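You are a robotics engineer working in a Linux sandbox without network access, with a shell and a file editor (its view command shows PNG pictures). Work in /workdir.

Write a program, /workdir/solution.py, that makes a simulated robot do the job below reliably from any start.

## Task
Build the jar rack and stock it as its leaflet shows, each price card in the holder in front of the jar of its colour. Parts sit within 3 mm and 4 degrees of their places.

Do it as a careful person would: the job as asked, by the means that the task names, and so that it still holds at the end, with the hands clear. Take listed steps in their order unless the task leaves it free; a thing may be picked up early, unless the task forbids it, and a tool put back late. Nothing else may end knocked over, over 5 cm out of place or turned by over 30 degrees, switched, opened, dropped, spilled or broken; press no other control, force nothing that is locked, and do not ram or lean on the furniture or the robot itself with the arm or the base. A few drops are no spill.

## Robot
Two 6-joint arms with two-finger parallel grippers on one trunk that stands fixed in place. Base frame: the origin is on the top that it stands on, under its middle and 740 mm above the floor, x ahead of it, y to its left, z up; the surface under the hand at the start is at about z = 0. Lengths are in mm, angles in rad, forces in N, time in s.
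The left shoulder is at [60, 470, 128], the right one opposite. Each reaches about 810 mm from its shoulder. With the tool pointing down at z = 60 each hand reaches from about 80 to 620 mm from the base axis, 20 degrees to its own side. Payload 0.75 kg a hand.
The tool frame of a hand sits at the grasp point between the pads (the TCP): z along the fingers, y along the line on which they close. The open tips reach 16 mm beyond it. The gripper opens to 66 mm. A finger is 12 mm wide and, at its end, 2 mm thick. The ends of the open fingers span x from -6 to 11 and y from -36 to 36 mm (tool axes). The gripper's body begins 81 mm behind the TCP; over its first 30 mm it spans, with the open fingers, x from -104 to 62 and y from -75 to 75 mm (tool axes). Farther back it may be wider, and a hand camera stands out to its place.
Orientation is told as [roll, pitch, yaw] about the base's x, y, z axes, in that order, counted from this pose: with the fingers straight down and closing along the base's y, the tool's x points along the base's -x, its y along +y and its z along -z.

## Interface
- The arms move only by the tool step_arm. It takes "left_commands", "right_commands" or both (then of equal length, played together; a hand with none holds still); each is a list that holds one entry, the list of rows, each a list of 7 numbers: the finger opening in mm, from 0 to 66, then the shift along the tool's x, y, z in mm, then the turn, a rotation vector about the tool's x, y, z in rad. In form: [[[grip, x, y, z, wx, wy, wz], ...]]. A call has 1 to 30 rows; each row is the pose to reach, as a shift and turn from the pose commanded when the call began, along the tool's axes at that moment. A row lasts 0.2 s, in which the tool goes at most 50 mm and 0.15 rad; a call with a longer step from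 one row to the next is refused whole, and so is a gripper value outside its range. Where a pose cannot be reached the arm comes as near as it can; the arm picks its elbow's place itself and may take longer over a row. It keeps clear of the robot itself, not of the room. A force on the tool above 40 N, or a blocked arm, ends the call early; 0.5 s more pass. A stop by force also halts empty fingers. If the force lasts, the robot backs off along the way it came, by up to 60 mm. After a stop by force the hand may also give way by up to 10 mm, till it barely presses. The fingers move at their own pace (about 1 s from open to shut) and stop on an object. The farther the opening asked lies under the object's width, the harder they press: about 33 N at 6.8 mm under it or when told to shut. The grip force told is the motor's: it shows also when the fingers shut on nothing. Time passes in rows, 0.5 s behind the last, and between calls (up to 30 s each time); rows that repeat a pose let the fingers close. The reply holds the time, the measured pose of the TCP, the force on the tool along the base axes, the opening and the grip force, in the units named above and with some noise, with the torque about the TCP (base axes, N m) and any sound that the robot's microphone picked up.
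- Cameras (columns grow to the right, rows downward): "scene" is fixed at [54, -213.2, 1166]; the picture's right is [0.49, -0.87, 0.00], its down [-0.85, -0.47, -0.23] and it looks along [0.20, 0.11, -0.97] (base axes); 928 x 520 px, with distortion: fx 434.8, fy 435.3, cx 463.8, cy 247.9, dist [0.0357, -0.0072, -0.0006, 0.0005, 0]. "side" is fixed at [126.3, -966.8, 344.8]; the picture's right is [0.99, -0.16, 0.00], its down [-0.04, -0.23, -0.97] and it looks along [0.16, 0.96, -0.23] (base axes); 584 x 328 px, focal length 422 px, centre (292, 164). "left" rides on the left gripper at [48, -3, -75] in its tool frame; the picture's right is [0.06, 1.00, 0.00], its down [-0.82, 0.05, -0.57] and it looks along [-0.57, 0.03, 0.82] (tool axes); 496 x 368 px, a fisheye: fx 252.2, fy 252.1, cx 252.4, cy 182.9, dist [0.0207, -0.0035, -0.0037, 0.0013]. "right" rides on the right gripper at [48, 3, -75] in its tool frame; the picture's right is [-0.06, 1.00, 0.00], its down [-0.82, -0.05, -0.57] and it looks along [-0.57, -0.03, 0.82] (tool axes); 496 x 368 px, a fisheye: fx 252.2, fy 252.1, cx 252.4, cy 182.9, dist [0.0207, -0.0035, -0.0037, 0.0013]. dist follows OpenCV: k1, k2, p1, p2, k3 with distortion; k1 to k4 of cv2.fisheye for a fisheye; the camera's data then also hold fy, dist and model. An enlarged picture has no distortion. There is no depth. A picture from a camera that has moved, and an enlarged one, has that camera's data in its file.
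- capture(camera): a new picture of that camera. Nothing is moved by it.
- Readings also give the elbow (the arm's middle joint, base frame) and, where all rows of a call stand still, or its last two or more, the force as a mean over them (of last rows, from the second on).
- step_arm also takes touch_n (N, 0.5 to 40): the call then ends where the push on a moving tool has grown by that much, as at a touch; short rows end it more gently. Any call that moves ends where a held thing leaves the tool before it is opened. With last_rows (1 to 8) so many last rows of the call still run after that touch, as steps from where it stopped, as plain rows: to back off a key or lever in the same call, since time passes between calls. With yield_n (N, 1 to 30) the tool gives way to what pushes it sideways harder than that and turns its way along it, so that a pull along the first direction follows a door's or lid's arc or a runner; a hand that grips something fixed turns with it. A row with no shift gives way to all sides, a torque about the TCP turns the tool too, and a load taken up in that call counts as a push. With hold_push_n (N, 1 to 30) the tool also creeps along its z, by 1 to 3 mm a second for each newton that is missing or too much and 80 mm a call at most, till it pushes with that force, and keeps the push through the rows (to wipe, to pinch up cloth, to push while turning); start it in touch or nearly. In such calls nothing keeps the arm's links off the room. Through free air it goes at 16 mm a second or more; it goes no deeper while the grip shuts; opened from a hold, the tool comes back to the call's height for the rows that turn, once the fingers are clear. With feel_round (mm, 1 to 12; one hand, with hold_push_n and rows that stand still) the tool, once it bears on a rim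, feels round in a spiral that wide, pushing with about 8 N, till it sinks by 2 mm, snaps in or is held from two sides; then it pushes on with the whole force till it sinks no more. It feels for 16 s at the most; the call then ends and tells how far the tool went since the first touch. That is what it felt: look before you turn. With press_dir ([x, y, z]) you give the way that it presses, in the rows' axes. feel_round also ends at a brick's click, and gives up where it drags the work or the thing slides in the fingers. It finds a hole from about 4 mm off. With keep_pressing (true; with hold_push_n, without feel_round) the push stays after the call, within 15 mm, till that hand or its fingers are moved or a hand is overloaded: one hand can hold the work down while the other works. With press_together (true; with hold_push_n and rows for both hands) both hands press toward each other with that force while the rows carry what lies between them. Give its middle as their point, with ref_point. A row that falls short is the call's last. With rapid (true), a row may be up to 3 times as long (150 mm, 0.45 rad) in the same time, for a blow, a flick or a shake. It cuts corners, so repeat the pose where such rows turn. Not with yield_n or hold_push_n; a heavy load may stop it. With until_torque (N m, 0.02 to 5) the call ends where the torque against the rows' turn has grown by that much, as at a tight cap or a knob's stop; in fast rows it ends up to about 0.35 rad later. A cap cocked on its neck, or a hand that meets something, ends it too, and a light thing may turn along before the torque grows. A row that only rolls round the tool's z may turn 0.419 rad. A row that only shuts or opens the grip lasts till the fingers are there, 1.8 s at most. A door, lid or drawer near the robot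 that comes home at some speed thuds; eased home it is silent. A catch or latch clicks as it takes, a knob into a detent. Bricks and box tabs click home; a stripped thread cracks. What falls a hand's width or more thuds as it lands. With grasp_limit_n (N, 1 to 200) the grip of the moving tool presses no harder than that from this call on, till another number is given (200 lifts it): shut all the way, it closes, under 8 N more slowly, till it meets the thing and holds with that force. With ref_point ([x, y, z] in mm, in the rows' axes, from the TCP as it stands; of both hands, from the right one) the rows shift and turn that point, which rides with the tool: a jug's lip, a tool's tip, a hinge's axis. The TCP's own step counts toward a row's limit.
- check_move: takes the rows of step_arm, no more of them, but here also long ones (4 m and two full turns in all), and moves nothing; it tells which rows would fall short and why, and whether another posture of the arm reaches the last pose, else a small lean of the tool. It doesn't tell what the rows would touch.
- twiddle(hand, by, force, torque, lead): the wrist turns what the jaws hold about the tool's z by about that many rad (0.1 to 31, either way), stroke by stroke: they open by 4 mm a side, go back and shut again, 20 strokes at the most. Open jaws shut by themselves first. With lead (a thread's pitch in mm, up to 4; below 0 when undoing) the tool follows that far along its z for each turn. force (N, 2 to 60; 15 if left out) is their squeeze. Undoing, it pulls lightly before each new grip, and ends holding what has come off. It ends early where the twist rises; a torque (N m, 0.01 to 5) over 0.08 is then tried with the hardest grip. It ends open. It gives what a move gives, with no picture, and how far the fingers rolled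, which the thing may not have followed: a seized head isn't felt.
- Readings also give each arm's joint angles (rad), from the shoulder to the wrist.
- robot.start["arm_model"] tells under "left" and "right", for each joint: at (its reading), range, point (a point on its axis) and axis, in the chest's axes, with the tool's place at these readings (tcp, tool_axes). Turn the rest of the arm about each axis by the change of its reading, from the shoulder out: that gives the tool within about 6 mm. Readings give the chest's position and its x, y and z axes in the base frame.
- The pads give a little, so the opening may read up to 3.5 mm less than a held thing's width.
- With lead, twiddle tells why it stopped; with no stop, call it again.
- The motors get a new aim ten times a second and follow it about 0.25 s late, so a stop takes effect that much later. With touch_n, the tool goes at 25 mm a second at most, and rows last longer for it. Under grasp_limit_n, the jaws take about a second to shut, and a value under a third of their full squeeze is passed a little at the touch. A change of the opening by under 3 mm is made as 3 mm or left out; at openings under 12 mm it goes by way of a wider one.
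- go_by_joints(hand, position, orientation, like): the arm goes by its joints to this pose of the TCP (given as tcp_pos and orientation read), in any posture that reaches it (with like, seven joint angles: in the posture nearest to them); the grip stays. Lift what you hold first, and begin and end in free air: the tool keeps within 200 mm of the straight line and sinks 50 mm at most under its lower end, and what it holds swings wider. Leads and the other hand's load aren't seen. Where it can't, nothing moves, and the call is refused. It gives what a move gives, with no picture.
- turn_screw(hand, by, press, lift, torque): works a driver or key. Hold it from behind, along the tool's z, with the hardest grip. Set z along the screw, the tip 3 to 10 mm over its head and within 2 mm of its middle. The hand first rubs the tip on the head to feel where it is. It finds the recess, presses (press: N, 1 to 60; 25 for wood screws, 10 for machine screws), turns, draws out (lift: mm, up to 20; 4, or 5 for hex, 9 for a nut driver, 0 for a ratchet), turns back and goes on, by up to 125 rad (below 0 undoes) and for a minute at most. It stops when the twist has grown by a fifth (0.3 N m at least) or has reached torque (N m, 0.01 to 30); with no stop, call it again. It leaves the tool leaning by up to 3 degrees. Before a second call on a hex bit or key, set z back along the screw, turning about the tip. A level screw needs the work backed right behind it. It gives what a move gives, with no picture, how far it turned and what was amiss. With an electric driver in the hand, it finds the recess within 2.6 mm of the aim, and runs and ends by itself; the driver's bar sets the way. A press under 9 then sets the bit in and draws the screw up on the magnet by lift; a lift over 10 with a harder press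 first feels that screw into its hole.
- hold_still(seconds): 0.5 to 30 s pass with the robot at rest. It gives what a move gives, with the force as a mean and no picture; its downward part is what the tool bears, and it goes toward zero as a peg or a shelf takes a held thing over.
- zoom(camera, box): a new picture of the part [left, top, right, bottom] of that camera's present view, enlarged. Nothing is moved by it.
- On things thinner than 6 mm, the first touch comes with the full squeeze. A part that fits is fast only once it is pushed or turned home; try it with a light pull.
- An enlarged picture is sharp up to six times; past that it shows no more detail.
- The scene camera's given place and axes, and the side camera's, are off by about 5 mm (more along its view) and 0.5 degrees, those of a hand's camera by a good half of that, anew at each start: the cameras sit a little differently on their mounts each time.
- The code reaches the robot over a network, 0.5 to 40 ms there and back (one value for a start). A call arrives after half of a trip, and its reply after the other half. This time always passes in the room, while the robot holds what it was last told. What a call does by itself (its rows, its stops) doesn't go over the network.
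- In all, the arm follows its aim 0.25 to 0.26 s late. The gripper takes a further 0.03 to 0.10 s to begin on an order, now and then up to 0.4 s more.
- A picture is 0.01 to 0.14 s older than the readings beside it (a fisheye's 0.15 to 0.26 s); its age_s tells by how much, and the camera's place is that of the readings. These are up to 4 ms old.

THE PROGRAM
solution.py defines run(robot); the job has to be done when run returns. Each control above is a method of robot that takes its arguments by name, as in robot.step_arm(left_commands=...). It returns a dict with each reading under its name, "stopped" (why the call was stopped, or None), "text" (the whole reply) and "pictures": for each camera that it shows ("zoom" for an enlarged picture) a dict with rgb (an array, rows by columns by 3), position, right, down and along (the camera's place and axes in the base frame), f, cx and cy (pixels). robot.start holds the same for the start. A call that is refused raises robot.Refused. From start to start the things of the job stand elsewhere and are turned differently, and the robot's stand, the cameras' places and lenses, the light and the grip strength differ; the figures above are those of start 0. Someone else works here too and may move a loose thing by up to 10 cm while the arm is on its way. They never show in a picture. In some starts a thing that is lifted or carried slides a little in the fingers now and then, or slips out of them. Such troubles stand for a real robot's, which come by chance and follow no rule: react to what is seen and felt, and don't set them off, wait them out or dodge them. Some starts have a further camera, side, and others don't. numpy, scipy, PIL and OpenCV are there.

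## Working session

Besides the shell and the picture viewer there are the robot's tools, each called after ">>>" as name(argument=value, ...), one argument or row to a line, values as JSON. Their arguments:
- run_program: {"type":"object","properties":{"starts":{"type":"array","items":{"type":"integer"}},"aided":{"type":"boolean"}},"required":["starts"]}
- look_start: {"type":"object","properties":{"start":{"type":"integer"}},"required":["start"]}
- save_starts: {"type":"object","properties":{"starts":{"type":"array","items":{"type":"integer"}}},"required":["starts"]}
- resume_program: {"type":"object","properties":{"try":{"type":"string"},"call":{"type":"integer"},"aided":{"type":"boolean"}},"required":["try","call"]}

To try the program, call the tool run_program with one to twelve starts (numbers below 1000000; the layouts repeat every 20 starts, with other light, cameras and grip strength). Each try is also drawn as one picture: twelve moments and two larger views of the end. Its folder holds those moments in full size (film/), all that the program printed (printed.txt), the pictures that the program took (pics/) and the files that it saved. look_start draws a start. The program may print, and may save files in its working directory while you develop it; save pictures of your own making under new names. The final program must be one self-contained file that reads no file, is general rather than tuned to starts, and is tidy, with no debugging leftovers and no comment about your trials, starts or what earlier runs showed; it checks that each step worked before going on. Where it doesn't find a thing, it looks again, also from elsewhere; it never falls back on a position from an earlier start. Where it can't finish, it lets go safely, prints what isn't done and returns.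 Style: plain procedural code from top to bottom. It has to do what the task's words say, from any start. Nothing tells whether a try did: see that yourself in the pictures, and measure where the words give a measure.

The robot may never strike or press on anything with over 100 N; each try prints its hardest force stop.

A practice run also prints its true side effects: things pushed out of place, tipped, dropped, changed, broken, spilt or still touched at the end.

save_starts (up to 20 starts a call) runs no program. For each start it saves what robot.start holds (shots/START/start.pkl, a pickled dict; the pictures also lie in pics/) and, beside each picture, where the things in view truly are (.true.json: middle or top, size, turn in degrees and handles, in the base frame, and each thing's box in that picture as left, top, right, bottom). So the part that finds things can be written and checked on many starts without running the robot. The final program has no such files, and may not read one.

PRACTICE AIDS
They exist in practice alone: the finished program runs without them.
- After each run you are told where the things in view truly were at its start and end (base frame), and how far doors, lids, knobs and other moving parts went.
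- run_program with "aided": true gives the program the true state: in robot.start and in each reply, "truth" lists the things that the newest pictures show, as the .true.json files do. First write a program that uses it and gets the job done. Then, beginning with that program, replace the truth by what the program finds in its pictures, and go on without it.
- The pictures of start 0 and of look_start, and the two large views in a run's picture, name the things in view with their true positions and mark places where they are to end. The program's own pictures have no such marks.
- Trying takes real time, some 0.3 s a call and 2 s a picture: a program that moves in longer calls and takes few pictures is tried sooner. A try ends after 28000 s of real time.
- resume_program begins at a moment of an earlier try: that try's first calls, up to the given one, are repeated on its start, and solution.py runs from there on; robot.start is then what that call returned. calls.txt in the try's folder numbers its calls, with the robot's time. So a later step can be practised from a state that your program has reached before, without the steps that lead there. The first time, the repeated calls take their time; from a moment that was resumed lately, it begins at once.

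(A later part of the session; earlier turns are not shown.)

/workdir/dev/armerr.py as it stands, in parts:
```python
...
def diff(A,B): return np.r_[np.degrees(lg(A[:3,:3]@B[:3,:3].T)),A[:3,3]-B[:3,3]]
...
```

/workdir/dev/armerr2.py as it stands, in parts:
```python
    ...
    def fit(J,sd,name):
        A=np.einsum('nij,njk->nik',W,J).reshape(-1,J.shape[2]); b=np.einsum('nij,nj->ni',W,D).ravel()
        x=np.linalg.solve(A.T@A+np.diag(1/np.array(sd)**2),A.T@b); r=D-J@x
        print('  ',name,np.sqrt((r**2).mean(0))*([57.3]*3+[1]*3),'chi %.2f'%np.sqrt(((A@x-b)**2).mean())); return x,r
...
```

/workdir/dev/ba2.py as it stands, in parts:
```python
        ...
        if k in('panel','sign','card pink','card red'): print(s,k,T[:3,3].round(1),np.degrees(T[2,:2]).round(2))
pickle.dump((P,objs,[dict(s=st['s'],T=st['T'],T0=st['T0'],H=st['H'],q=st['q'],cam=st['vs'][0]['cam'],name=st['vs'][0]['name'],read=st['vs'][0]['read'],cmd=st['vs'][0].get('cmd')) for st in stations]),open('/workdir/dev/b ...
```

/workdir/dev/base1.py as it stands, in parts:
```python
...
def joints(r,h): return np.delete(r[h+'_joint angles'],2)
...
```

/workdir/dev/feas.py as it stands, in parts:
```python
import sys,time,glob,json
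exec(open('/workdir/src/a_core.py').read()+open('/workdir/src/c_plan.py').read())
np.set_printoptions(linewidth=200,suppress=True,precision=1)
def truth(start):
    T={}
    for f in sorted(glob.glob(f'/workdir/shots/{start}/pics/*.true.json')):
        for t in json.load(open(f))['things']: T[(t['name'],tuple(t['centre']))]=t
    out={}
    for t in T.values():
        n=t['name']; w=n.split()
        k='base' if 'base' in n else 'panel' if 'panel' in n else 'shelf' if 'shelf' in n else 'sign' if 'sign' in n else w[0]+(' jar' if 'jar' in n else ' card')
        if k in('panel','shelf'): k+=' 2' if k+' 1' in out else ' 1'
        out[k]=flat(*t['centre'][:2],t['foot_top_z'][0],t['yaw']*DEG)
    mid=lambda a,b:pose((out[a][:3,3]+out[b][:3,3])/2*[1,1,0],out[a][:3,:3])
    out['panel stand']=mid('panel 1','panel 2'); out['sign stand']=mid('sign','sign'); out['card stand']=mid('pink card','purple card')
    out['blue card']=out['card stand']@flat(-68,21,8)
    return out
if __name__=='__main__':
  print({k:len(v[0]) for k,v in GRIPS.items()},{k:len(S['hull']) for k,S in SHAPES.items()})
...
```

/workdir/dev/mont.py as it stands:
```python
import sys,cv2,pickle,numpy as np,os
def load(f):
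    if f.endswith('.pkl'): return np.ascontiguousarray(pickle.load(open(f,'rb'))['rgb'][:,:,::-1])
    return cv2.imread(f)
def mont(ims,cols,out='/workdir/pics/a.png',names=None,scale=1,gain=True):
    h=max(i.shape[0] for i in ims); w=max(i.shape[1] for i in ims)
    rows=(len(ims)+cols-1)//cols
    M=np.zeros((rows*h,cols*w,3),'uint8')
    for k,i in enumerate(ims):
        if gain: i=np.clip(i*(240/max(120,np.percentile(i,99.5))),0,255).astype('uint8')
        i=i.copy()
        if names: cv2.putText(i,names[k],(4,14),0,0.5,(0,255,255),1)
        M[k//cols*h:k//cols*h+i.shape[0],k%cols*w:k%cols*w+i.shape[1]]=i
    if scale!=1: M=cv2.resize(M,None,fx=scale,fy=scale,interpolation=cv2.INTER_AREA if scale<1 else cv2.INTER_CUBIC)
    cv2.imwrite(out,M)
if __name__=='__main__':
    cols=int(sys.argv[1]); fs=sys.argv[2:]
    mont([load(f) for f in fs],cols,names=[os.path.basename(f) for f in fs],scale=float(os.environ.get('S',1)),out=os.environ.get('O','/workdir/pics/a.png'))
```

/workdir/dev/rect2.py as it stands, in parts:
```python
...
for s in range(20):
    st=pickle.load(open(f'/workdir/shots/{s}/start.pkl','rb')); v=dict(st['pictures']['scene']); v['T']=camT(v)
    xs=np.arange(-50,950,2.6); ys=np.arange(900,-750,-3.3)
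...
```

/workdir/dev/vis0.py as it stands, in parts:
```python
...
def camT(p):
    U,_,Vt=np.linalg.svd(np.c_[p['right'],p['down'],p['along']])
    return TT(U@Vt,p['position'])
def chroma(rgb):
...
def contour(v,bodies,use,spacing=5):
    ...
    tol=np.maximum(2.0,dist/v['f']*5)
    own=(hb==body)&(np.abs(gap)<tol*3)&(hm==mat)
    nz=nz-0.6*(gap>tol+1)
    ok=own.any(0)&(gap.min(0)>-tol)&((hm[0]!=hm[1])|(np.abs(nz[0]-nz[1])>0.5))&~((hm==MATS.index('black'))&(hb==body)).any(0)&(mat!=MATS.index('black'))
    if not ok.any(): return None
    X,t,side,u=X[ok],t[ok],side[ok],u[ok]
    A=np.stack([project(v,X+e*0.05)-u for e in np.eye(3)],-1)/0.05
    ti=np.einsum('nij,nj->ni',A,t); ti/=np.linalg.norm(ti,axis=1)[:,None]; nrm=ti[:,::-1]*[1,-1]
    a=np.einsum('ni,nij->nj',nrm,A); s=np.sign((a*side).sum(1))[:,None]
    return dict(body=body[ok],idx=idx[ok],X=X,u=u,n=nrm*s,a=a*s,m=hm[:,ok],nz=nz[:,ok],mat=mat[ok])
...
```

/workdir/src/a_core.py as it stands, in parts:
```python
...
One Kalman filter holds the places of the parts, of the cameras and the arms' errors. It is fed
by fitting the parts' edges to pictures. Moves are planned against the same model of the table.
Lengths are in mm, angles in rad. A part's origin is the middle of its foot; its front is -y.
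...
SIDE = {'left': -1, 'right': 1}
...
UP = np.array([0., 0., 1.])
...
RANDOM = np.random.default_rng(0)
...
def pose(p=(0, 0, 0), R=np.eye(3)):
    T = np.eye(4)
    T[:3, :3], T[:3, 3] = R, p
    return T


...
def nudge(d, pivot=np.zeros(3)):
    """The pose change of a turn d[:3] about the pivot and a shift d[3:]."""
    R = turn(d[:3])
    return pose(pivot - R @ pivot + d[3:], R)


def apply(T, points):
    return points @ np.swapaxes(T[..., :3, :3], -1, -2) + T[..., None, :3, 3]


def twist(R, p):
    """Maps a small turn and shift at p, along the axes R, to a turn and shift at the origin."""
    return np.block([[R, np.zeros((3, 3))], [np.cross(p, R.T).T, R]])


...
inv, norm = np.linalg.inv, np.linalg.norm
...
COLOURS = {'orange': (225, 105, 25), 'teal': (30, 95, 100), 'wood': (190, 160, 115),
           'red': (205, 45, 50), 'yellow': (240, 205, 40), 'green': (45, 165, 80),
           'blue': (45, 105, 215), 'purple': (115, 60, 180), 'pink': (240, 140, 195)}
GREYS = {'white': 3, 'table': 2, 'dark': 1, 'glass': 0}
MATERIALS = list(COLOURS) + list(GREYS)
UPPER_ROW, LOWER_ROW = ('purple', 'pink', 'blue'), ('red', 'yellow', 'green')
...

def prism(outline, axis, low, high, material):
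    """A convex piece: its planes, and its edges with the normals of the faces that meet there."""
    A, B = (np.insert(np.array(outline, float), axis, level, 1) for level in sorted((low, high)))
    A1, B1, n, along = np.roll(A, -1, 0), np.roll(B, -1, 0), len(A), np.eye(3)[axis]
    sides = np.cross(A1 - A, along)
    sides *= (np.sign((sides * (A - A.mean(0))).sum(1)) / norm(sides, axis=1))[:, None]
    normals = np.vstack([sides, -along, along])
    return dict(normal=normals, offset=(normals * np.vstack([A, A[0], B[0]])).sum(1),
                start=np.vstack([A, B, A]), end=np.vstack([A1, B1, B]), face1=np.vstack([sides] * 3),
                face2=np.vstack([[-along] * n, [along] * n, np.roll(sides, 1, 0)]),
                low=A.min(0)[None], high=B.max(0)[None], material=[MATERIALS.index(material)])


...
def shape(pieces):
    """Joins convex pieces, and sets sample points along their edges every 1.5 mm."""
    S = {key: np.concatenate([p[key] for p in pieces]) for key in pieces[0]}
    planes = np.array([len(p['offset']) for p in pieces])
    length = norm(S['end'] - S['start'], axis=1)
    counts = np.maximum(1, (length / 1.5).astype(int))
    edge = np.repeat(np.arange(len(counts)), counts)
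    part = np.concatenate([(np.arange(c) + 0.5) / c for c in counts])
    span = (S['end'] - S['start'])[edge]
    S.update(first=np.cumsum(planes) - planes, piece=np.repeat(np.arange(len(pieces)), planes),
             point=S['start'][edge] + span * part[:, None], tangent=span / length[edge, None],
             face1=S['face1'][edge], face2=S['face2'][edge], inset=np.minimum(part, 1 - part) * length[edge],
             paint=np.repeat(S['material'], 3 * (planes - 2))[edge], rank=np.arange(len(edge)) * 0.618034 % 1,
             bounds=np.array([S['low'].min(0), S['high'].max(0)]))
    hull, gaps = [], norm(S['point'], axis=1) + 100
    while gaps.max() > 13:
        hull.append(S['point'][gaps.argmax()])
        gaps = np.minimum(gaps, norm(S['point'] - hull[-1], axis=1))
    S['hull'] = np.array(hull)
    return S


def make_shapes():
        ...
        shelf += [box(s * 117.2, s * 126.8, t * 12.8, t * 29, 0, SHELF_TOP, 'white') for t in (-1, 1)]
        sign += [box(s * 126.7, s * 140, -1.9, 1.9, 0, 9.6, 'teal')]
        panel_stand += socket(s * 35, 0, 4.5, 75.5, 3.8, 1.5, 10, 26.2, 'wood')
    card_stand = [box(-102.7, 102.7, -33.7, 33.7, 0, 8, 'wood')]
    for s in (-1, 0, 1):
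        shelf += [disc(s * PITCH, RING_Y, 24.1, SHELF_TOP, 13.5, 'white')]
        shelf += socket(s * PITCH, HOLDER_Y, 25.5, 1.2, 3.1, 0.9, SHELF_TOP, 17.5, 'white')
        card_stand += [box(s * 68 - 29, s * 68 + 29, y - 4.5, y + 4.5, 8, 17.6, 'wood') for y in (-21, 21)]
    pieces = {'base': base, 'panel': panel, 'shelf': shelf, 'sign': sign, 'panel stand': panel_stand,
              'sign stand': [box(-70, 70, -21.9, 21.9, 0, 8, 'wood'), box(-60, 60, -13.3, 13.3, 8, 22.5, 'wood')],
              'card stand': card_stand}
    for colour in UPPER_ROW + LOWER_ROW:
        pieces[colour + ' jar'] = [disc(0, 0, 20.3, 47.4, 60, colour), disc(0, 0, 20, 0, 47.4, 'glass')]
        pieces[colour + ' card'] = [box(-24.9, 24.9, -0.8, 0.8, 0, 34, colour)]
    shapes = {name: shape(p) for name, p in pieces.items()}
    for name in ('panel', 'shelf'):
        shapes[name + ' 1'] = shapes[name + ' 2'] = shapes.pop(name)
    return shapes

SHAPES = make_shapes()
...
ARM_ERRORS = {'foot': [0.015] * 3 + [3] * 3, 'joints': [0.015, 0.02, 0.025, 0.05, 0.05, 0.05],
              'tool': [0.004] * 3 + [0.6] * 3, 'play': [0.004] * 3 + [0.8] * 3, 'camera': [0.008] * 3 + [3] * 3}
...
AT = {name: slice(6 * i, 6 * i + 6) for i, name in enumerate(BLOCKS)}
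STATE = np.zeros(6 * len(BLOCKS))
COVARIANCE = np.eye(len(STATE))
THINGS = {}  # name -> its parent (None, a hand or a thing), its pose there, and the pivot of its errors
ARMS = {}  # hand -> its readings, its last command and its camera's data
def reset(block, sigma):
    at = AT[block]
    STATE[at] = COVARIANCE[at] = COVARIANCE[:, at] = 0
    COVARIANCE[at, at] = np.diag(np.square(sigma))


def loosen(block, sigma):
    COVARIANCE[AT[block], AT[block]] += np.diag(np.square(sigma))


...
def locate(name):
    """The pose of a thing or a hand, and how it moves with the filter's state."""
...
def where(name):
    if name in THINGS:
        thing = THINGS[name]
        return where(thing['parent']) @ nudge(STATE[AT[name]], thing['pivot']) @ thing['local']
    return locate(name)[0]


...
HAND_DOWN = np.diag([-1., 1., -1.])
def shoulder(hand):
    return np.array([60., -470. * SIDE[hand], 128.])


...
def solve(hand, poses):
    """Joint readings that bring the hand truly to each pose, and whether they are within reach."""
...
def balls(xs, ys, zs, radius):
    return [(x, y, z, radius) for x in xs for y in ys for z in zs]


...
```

```bash
cd /workdir/src; cat > b_see.py <<'E'


# ---------------------------------------------------------------- cameras

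CAMERAS = {}  # camera -> its lens, its given pose (on the hand, or in the room) and its white balance


def given_pose(picture):
    U, _, Vt = np.linalg.svd(np.c_[picture['right'], picture['down'], picture['along']])
    return pose(picture['position'], U @ Vt)


def lens(picture):
    size = np.array(np.shape(picture['rgb'])[1::-1])
    return dict({key: picture.get(key) for key in ('f', 'cx', 'cy', 'dist', 'model')},
                fy=picture.get('fy', picture['f']), size=size)


def locate_camera(camera):
    mount = CAMERAS[camera]['mount']
    T, J = locate(camera if camera in SIDE else None)
    block = camera + ' camera' if camera in SIDE else camera
    J[:, AT[block]] = twist(T[:3, :3], (T @ mount)[:3, 3])
    return T @ nudge(STATE[AT[block]], mount[:3, 3]) @ mount, J


def project(view, points):
    p = (points - view['T'][:3, 3]) @ view['T'][:3, :3]
    uv, k = p[..., :2] / np.maximum(p[..., 2:], 1e-3), view['dist']
    if view['model'] == 'fisheye':
        r = norm(p[..., :2], axis=-1, keepdims=True) + 1e-9
        t = np.minimum(np.arctan2(r, p[..., 2:]), 1.5)
        uv = p[..., :2] / r * t * np.polyval([*k[::-1], 1], t * t)
    elif k is not None:
        r2, mixed = np.minimum((uv * uv).sum(-1, keepdims=True), 3), np.array([k[3], k[2]])
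        uv = uv * (np.polyval([k[4], k[1], k[0], 1], r2) + 2 * (uv @ mixed)[..., None]) + r2 * mixed
    return uv * [view['f'], view['fy']] + [view['cx'] - 0.5, view['cy'] - 0.5]


def balance(camera, rgb):
    """Sets a camera's white balance so that the bulk of the picture comes out grey."""
    pixels = np.reshape(rgb, (-1, 3))[::7].astype(float)
    pixels = pixels[(pixels.mean(1) > np.median(pixels)) & (pixels.max(1) < 250)]
    tint = np.median(pixels / pixels.mean(1, keepdims=True), axis=0)
    CAMERAS[camera]['gain'] = np.float32([0.97, 1, 1.03] / tint)


def make_view(camera, picture):
    given = (ARMS[camera]['read'] if camera in SIDE else np.eye(4)) @ CAMERAS[camera]['mount']
    image = cv2.GaussianBlur(np.float32(picture['rgb']), (0, 0), 0.7) * CAMERAS[camera]['gain']
    view = dict(lens(picture), camera=camera, image=image, swing=inv(given) @ given_pose(picture))
    view['T'] = locate_camera(camera)[0] @ view['swing']
    return view


def snap(robot, camera, points=None, border=12):
    """A new picture: the whole view, or an enlargement round the points."""
    if points is not None:
        view = dict(CAMERAS[camera], T=locate_camera(camera)[0])
        uv, size = project(view, points), view['size']
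        low, high = (uv.min(0) - border).clip(0, size), (uv.max(0) + border).clip(0, size)
        aspect = size / size[0] if camera == 'scene' else np.ones(2)
        half = aspect * max(((high - low) / aspect).max(), size[0] / 6) / 2
        if (half < size / 2).all():
            middle = ((low + high) / 2).clip(half, size - half)
            reply = robot.zoom(camera=camera, box=np.r_[middle - half, middle + half].tolist())
            return make_view(camera, reply['pictures']['zoom'])
    return make_view(camera, robot.capture(camera=camera)['pictures'][camera])


# ---------------------------------------------------------------- edges

def chroma(rgb):
    r, g, b = rgb[..., 0], rgb[..., 1], rgb[..., 2]
    return (r - (g + b) / 2 + 0.866j * (g - b)) / (r + g + b + 15)


HUES = chroma(np.array(list(COLOURS.values()), float))
BRIGHTNESS = np.array([2] * len(COLOURS) + list(GREYS.values()))


def likeness(chromas, material):
    """How well colours match a coloured material, from 0 to 1."""
    ratio = chromas / HUES[material]
    strength = np.abs(ratio)
    match = np.clip((strength - 0.4) / 0.3, 0, 1) * np.clip((0.5 - np.abs(np.angle(ratio))) / 0.25, 0, 1)
    return match * np.where(material == MATERIALS.index('wood'), np.clip((2.2 - strength) / 0.4, 0, 1), 1)


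def cast(S, T, eye, rays):
    """Where rays first meet a shape (in lengths of the ray), and on which plane."""
    eye, rays = (eye - T[:3, 3]) @ T[:3, :3], rays @ T[:3, :3] + 1e-12
    depth, plane = np.full(len(rays), np.inf), np.zeros(len(rays), int)
    crossings = (S['bounds'][:, None] - eye) / rays
    k = np.flatnonzero(crossings.min(0).max(1).clip(0) <= crossings.max(0).min(1))
    if len(k):
        slope = np.float32(rays[k] @ S['normal'].T) + np.float32(1e-12)
        t = np.float32(S['offset'] - S['normal'] @ eye) / slope
        inward = np.where(slope < 0, t, -np.inf)
        enter = np.maximum.reduceat(inward, S['first'], 1)
        enter[(enter > np.minimum.reduceat(np.where(slope > 0, t, np.inf), S['first'], 1)) | (enter < 0)] = np.inf
        depth[k] = enter.min(1)
        plane[k] = np.where(S['piece'] == enter.argmin(1)[:, None], inward, -np.inf).argmax(1)
    return depth, plane


def hidden(eye, points, middles, radii):
    """Which of the points lie behind one of the balls."""
    clear = norm(middles - eye, axis=1) > radii + 10
    middles, radii, reach = middles[clear] - eye, radii[clear], norm(points - eye, axis=1)[:, None]
    along = (points - eye) @ middles.T / reach
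    return (((middles ** 2).sum(1) - along ** 2 < (radii + 2) ** 2) & (along > 0) & (along < reach + radii)).any(1)


def outline(view, names, spacing=6, arms=None):
    """Points on the edges of the named things that the view should show, with what lies on each side."""
    eye, poses, found = view['T'][:3, 3], {name: where(name) for name in THINGS}, []
    for body, name in enumerate(names):
        S, T = SHAPES[name], poses[name]
        sight = S['point'] - (eye - T[:3, 3]) @ T[:3, :3]
        front1, front2 = (sight * S['face1']).sum(1) < 0, (sight * S['face2']).sum(1) < 0
        crease = front1 & front2 & (np.abs((S['face1'] - S['face2']) @ T[2, :3]) > 0.5)
        k = np.flatnonzero(((front1 != front2) | crease) & (S['paint'] != MATERIALS.index('glass')))
        scale = view['f'] * norm(np.cross(sight[k], S['tangent'][k]), axis=1) / (sight[k] ** 2).sum(1)
        k = k[(S['rank'][k] < 1.5 * scale / spacing) & (S['inset'][k] * scale > 1.5)]
        found.append((np.full(len(k), body), apply(T, S['point'][k]), S['tangent'][k] @ T[:3, :3].T,
                      S['paint'][k], S['edge'][k] + 1000 * body))
    body, X, tangent, paint, edge = map(np.concatenate, zip(*found))
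    uv = project(view, X)
    k = (uv > 4).all(1) & (uv < view['size'] - 5).all(1) & ((X - eye) @ view['T'][:3, 2] > 15)
    for middles, radii in arms or map(present_balls, SIDE):
        k[k] = ~hidden(eye, X[k], middles, radii)
    body, X, tangent, paint, edge, uv = (a[k] for a in (body, X, tangent, paint, edge, uv))
    n, reach = len(X), norm(X - eye, axis=1)
    across = np.cross(X - eye, tangent)
    across *= (1.3 * reach / view['f'] / norm(across, axis=1))[:, None]
    rays = np.vstack([X - across, X + across]) - eye
    depth, facing, hit = np.full(2 * n, np.inf), np.ones(2 * n), np.full(2 * n, -1)
    sides = np.full(2 * n, MATERIALS.index('table'))
    for name, T in poses.items():
        S = SHAPES[name]
        t, plane = cast(S, T, eye, rays)
        k = t < depth
        depth[k], facing[k] = t[k], S['normal'][plane[k]] @ T[2, :3]
        sides[k], hit[k] = S['material'][S['piece'][plane[k]]], names.index(name) if name in names else -1
    beyond, slack = (depth.reshape(2, n) - 1) * reach, np.maximum(2, 5 * reach / view['f'])
    sides, hit, facing = sides.reshape(2, n), hit.reshape(2, n), facing.reshape(2, n) - 0.6 * (beyond > slack + 1)
    k = ((hit == body) & (np.abs(beyond) < 3 * slack) & (sides == paint)).any(0) & (beyond.min(0) > -slack)
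    k &= ((sides[0] != sides[1]) | (np.abs(facing[0] - facing[1]) > 0.5)) & (sides != MATERIALS.index('glass')).all(0)
    A = np.stack([project(view, X[k] + 0.05 * axis) - uv[k] for axis in np.eye(3)], -1) / 0.05
    normal = np.einsum('nij,nj->ni', A, tangent[k])[:, ::-1] * [1, -1]
    normal *= (np.sign(np.einsum('ni,nij,nj->n', normal, A, across[k])) / norm(normal, axis=1))[:, None]
    _, same, count = np.unique(edge[k], return_inverse=True, return_counts=True)
    return dict(body=body[k], point=X[k], uv=uv[k], normal=normal, slope=np.einsum('ni,nij->nj', normal, A),
                sides=sides[:, k], facing=facing[:, k], scale=view['f'] / reach[k], mates=count[same])


def edge_peaks(view, edges, reach):
    """The places and qualities of fitting edges in the picture, along each point's normal."""
    line = edges['uv'][:, None] + np.arange(-reach - 3, reach + 4)[:, None] * edges['normal'][:, None]
    along = edges['normal'][:, None, ::-1] * [1, -1]
    rgb = sum(cv2.remap(view['image'], np.float32(line + s * along), None, cv2.INTER_LINEAR,
                        borderMode=cv2.BORDER_REPLICATE) for s in (-1.2, 0, 1.2)) / 3
    sides, chromas, step = edges['sides'][..., None], chroma(rgb), rgb[:, 4:-2] - rgb[:, 2:-4]
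    first, second = (likeness(chromas, m % len(HUES)) * (m < len(HUES)) for m in sides)
    same, plain = sides[0] == sides[1], (sides >= len(HUES)).all(0)
    rise = np.where(same, np.diff(edges['facing'], axis=0).T, BRIGHTNESS[sides[1]] - BRIGHTNESS[sides[0]])
    size = np.where(same | plain, (step.mean(2) * np.sign(rise)).clip(0), norm(step, axis=2) / 1.73)
    before, after = np.s_[:, :-6], np.s_[:, 6:]
    uniform = np.where(plain, np.clip((0.2 - np.abs(chromas)) / 0.06, 0, 1), first)
    change = np.maximum(first[before] - first[after], second[after] - second[before])
    trust = np.where(same | plain, np.minimum(uniform[before], uniform[after]), np.clip(1.5 * change, 0, 1))
    strength = (size * trust / (rgb.mean((1, 2))[:, None] + 25))[:, 1:-1]
    left, centre, right = size[:, :-2], size[:, 1:-1], size[:, 2:]
    peak = (centre >= left) & (centre > right) & (strength > 0.025)
    place = np.arange(1 - reach, reach) + 0.5 * (left - right) / np.minimum(left - 2 * centre + right, -1e-6)
    return place * peak, strength / (strength + 0.08) * peak


def edge_rows(edges, names, camera_J):
    """How far each edge point moves along its normal, in pixels, with the filter's state."""
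    rows, J = np.c_[np.cross(edges['point'], edges['slope']), edges['slope']], np.zeros((len(edges['body']), len(STATE)))
    for body in np.unique(edges['body']):
        J[edges['body'] == body] = rows[edges['body'] == body] @ (locate(names[body])[1] - camera_J)
    return J


def edge_weights(edges):
    return 1 / (0.6 + (0.12 + (0.22 * edges['scale']) ** 2) * edges['mates'] / 2)


def root(covariance):
    values, vectors = np.linalg.eigh(covariance)
    return vectors * np.sqrt(values.clip(1e-14))


def fit(view, names):
    """Moves the state so that the things' edges meet the picture. Gives the new covariance and,
    for each thing, the share of its edge points that were met and their number."""
    start, L, white = STATE.copy(), root(COVARIANCE), np.zeros(len(STATE))
    for narrowing in 0.35 ** np.arange(5):
        T, camera_J = locate_camera(view['camera'])
        view['T'] = T @ view['swing']
        edges = outline(view, names)
        n = len(edges['body'])
        if n < 6:
            STATE[:] = start
            return COVARIANCE.copy(), {name: (0, 0) for name in names}
        G = edge_rows(edges, names, camera_J) @ L
        sizes, V = np.linalg.eigh(G.T @ G / n)
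        V = V[:, sizes > min(1e-4, sizes[-3])]
        G, here = G @ V, V.T @ white
        reach = int(np.clip(3 + 2.5 * narrowing * np.percentile(norm(G, axis=1), 85), 5, 80))
        place, quality = edge_peaks(view, edges, reach)
        z = here
        if reach > 8:
            blur = max(1.5, reach / 14)
            smooth = np.minimum(0.8, 2.5 * blur * cv2.GaussianBlur(np.float32(quality), (int(3 * blur) * 2 + 1, 1), blur))
            k = RANDOM.permutation(n)[:400]
            spread, wide = np.eye(len(z)) * narrowing ** 2, norm(G, axis=0) * narrowing > 0.7 * np.sqrt(n)
            for _ in range(4):
                tries = z + wide * RANDOM.multivariate_normal(0 * z, spread, 1200)
                at = np.clip(np.rint((tries - here) @ G[k].T).astype(int) + reach - 1, 0, 2 * reach - 2)
                best = tries[np.argsort(0.002 * (tries ** 2).sum(1) - smooth[k, at].mean(1))[:25]]
                z, spread = best[:5].mean(0), 1.2 * np.cov(best.T) + 1e-12 * np.eye(len(z))
        for sigma in np.geomspace(max(2, reach / 8), 1, 8):
            odds = quality * np.exp(-0.5 * ((place - (G @ (z - here))[:, None]) / sigma) ** 2)
            total = odds.sum(1) + 1e-9
            offset = (odds * place).sum(1) / total
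            scatter = (odds * (place - offset[:, None]) ** 2).sum(1) / total
            met = total / (total + 0.05) / (1 + scatter / (0.25 * sigma ** 2 + 0.2))
            weighted = G.T * met * edge_weights(edges)
            information = weighted @ G + np.eye(len(z))
            z = np.linalg.solve(information, weighted @ (offset + G @ here))
        white = V @ z
        STATE[:] = start + L @ white
        if reach <= 8 and np.abs(G @ (z - here)).max() < 2.5:
            break
    view.update(edges=edges, met=met)  # dev
    telling = np.where(edges['sides'][0] == edges['sides'][1], 0.2, 1) * (edges['body'] == np.arange(len(names))[:, None])
    shares = dict(zip(names, zip(telling @ met / (telling.sum(1) + 1e-9), telling.sum(1))))
    return COVARIANCE - L @ V @ (np.eye(len(z)) - inv(information)) @ V.T @ L.T, shares


def absorb(view, names=None, least=0.4):
    """Feeds a picture to the filter, leaving out things that are not where they should be."""
    names, start, shares = list(names or THINGS), STATE.copy(), {}
    while names:
        covariance, latest = fit(view, names)
        shares.update(latest)
        amiss = [name for name in names if latest[name][1] > 0 and latest[name][0] < least]
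        if sum(latest[name][1] * latest[name][0] for name in amiss) < 3:
            COVARIANCE[:] = covariance
            break
        STATE[:] = start
        names = [name for name in names if name not in amiss]
    trace(view, shares)  # dev
    return shares


# ---------------------------------------------------------------- finding things on the table

GRID = np.stack(np.meshgrid(np.arange(-40, 760, 3.), np.arange(-720, 680, 3.), [0.], indexing='ij'), -1)[:, :, 0]


def patches(view, materials, length, width, height, count=3):
    """The best places and turns (up to a half turn) of a rectangle of these materials at this height."""
    points = GRID + UP * height
    uv = project(view, points)
    rgb = cv2.remap(view['image'], np.float32(uv), None, cv2.INTER_LINEAR)
    known = (uv > 0).all(2) & (uv < view['size'] - 1).all(2)
    blocked = np.zeros(view['size'][::-1], np.uint8)
    feet = (np.array([shoulder(hand) * [1, 1, 0] for hand in SIDE]), np.full(2, 85.))
    for middle, radius in zip(*map(np.concatenate, zip(feet, *map(present_balls, SIDE)))):
        if (middle - view['T'][:3, 3]) @ view['T'][:3, 2] > radius + 10:
            size = (radius + 4) * view['f'] / norm(middle - view['T'][:3, 3])
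            cv2.circle(blocked, project(view, middle).clip(-1e4, 1e4).astype(int).tolist(), int(size), 1, -1)
    known &= cv2.remap(blocked, np.float32(uv), None, cv2.INTER_NEAREST) == 0
    if materials[0] in GREYS:
        light = np.log(rgb.mean(2) + 5)
        light = (light - np.median(light[known])) / (0.3 if materials[0] == 'white' else -0.45)
        match = light.clip(-0.5, 1) * (np.abs(chroma(rgb)) < 0.12)
    else:
        match = np.max([likeness(chroma(rgb), MATERIALS.index(m)) * (1 if m == materials[0] else 0.6) for m in materials], 0)
    match, found = np.float32(match * known), []
    inner, outer = (np.rint(np.array([width, length]) / 3).astype(int) + rim for rim in (0, 8))
    for yaw in np.arange(0, np.pi, 8 / max(length, width)) if length != width else [0]:
        c, s, middle = np.cos(yaw), np.sin(yaw), np.array(match.shape[::-1]) / 2
        M = np.array([[c, s], [-s, c]])
        M = np.c_[M, middle - M @ [270, 270]]
        turned = cv2.warpAffine(match, M, (540, 540), flags=cv2.INTER_LINEAR | cv2.WARP_INVERSE_MAP)
        inside, whole = (cv2.boxFilter(turned, -1, size.tolist(), normalize=False) for size in (inner, outer))
        score = inside / inner.prod() - 0.8 * (whole - inside) / (outer.prod() - inner.prod())
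        for _ in range(count):
            _, best, _, at = cv2.minMaxLoc(score)
            cv2.circle(score, at, int(max(length, width) / 8) + 4, -1, -1)
            found.append((best, *(GRID[0, 0, :2] + 3 * (M @ [*at, 1])[::-1]), yaw))
    kept = []
    for best, x, y, yaw in sorted(found, reverse=True):
        if best > 0.15 and all(np.hypot(x - k[1], y - k[2]) > 0.5 * max(width, 50) + 0.1 * length for k in kept):
            kept.append((best, x, y, yaw))
    return kept[:count]
E
python3 - <<'E'
s=open('/workdir/src/a_core.py').read()
s=s.replace("             bounds=np.array([S['low'].min(0), S['high'].max(0)]))","             edge=edge, bounds=np.array([S['low'].min(0), S['high'].max(0)]))")
open('/workdir/src/a_core.py','w').write(s)
E
cat > /workdir/dev/common.py <<'E'
import sys,time,glob,json,pickle,os
sys.path.insert(0,'/workdir/dev')
from mont import mont
for f in sorted(glob.glob('/workdir/src/[a-z]_*.py')): exec(compile(open(f).read(),f,'exec'))
np.set_printoptions(linewidth=200,suppress=True,precision=2)
_s=open('/workdir/dev/feas.py').read(); exec(_s[_s.index('def truth'):_s.index('if __name__')])
E
cat > d_move.py <<'E'


# ---------------------------------------------------------------- moving

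def note(reply):
    """Takes the readings from a reply. An arm that has moved has new play in its joints."""
    for hand in SIDE:
        arm = ARMS.setdefault(hand, {})
        q = np.delete(reply[hand + '_joint angles'], 2)
        kept, play = np.exp(-np.abs(q - arm.get('q', q)).sum() / 1.0), AT[hand + ' play']
        STATE[play] *= kept
        COVARIANCE[play] *= kept
        COVARIANCE[:, play] *= kept
        loosen(hand + ' play', np.array(ARM_ERRORS['play']) * np.sqrt(1 - kept ** 2))
        R = Rotation.from_euler('xyz', reply[hand + '_orientation']).as_matrix() @ HAND_DOWN
        arm.update(q=q, read=pose(reply[hand + '_tcp_pos'], R), gap=reply[hand + '_finger_gap'])
    return reply


def begin(start):
    THINGS.clear()
    reset('scene', [0.01] * 3 + [5, 5, 8])
    for hand, error in itertools.product(SIDE, ARM_ERRORS):
        reset(hand + ' ' + error, ARM_ERRORS[error])
    note(start)
    for camera in ('scene', *SIDE):
        picture = start['pictures'][camera]
        carrier = ARMS[camera]['read'] if camera in SIDE else np.eye(4)
        CAMERAS[camera] = dict(lens(picture), mount=inv(carrier) @ given_pose(picture))
        balance(camera, picture['rgb'])
    for arm in ARMS.values():
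        arm.update(command=arm['read'], opening=arm['gap'], anchored=False)
E
cat > /workdir/dev/tdet.py <<'E'
from common import *
SPEC={'base':(['dark'],290,170,18),'shelf':(['white'],280,58,8),'panel stand':(['wood','orange'],120,165,15),'sign stand':(['wood','teal'],140,44,15),'card stand':(['wood','red','yellow','green','pink','purple','blue'],205,67,12)}
for c in UPPER_ROW+LOWER_ROW: SPEC[c+' jar']=([c],36,36,58)
for s in range(20):
    st=pickle.load(open(f'/workdir/shots/{s}/start.pkl','rb')); begin(st); v=make_view('scene',st['pictures']['scene']); tr=truth(s); line=''; t=time.time()
    for n,sp in SPEC.items():
        ks=patches(v,*sp)
        for m in [m for m in tr if m==n or (n=='shelf' and 'shelf' in m)]:
            T=tr[m]; yaw=np.arctan2(T[1,0],T[0,0])
            hit=[i for i,k in enumerate(ks) if np.hypot(k[1]-T[0,3],k[2]-T[1,3])<30 and (sp[1]==sp[2] or abs(np.sin(k[3]-yaw))<0.15)]
            line+=' %s:'%m[:3]+('%d/%.0f'%(hit[0],ks[hit[0]][0]*10) if hit else '---')
    print(s,line,'%.1f'%(time.time()-t),CAMERAS['scene']['gain'])
E
cd /workdir/dev; python3 tdet.py
```

```text
0  bas:0/7 she:0/9 she:--- pan:--- sig:--- car:--- pur:0/7 pin:0/6 red:--- yel:0/5 gre:0/8 1.9 [1.08 1.   0.94]
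1  bas:0/7 she:1/9 she:0/9 pan:0/7 sig:--- car:0/7 pur:0/4 pin:0/7 red:0/6 yel:0/8 gre:0/7 1.7 [1.05 0.97 0.98]
2  bas:--- she:1/8 she:0/10 pan:0/7 sig:2/5 car:0/7 pur:0/5 pin:0/8 red:0/3 yel:0/7 gre:--- 1.8 [1.03 0.97 0.99]
3  bas:0/6 she:0/8 she:1/8 pan:0/8 sig:--- car:0/7 pur:0/8 pin:0/7 red:0/8 yel:0/8 gre:0/8 1.7 [1.02 0.98 1.01]
4  bas:--- she:1/8 she:0/9 pan:0/8 sig:0/6 car:0/7 pur:0/5 pin:0/7 red:0/3 yel:0/8 gre:0/3 1.6 [1.01 0.99 1.  ]
5  bas:0/7 she:0/7 she:--- pan:--- sig:--- car:--- pur:0/8 pin:0/2 red:--- yel:0/8 gre:0/7 1.6 [0.98 0.98 1.04]
6  bas:0/7 she:1/9 she:0/9 pan:0/8 sig:--- car:0/6 pur:0/3 pin:0/6 red:0/6 yel:0/7 gre:0/7 1.6 [1.03 0.96 1.02]
7  bas:0/5 she:--- she:0/9 pan:0/6 sig:--- car:0/7 pur:0/8 pin:0/8 red:0/7 yel:0/8 gre:0/7 1.8 [1.02 0.99 0.99]
8  bas:0/7 she:--- she:0/9 pan:0/8 sig:--- car:0/7 pur:0/4 pin:--- red:1/4 yel:0/8 gre:0/4 1.8 [1.09 0.97 0.95]
9  bas:0/7 she:0/10 she:1/10 pan:0/8 sig:--- car:0/7 pur:0/7 pin:0/7 red:0/8 yel:0/8 gre:0/8 1.7 [1.02 0.98 1.  ]
10  bas:0/7 she:--- she:0/8 pan:0/8 sig:--- car:0/7 pur:0/8 pin:0/8 red:0/8 yel:0/8 gre:0/8 1.8 [0.95 0.96 1.09]
11  bas:0/7 she:1/9 she:0/9 pan:0/8 sig:--- car:0/6 pur:0/4 pin:0/4 red:0/6 yel:0/8 gre:0/7 1.6 [1.06 0.99 0.96]
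12  bas:--- she:1/9 she:0/9 pan:0/8 sig:--- car:0/7 pur:0/8 pin:0/8 red:0/8 yel:--- gre:0/4 1.7 [1.05 0.99 0.96]
13  bas:--- she:0/9 she:--- pan:--- sig:--- car:0/6 pur:0/8 pin:--- red:--- yel:0/8 gre:--- 1.6 [1.04 1.   0.96]
14  bas:0/5 she:0/9 she:--- pan:0/4 sig:--- car:0/6 pur:0/8 pin:0/8 red:0/8 yel:0/8 gre:0/8 1.8 [0.99 0.98 1.03]
15  bas:0/6 she:0/9 she:1/9 pan:0/8 sig:--- car:0/7 pur:0/2 pin:--- red:--- yel:0/8 gre:0/7 2.0 [1.   0.99 1.01]
16  bas:0/6 she:--- she:--- pan:0/8 sig:--- car:0/7 pur:0/8 pin:0/7 red:0/7 yel:0/8 gre:0/8 2.3 [1.06 0.99 0.96]
17  bas:0/5 she:0/10 she:--- pan:--- sig:--- car:0/6 pur:0/7 pin:0/7 red:0/8 yel:0/8 gre:0/7 2.0 [1.02 0.98 1.  ]
18  bas:0/7 she:--- she:0/8 pan:0/8 sig:--- car:0/6 pur:0/4 pin:0/5 red:0/2 yel:0/8 gre:0/4 2.0 [1.08 0.98 0.95]
19  bas:0/6 she:0/10 she:1/9 pan:0/8 sig:--- car:2/5 pur:0/2 pin:0/6 red:1/4 yel:0/7 gre:--- 1.8 [1.03 0.98 0.99]
```

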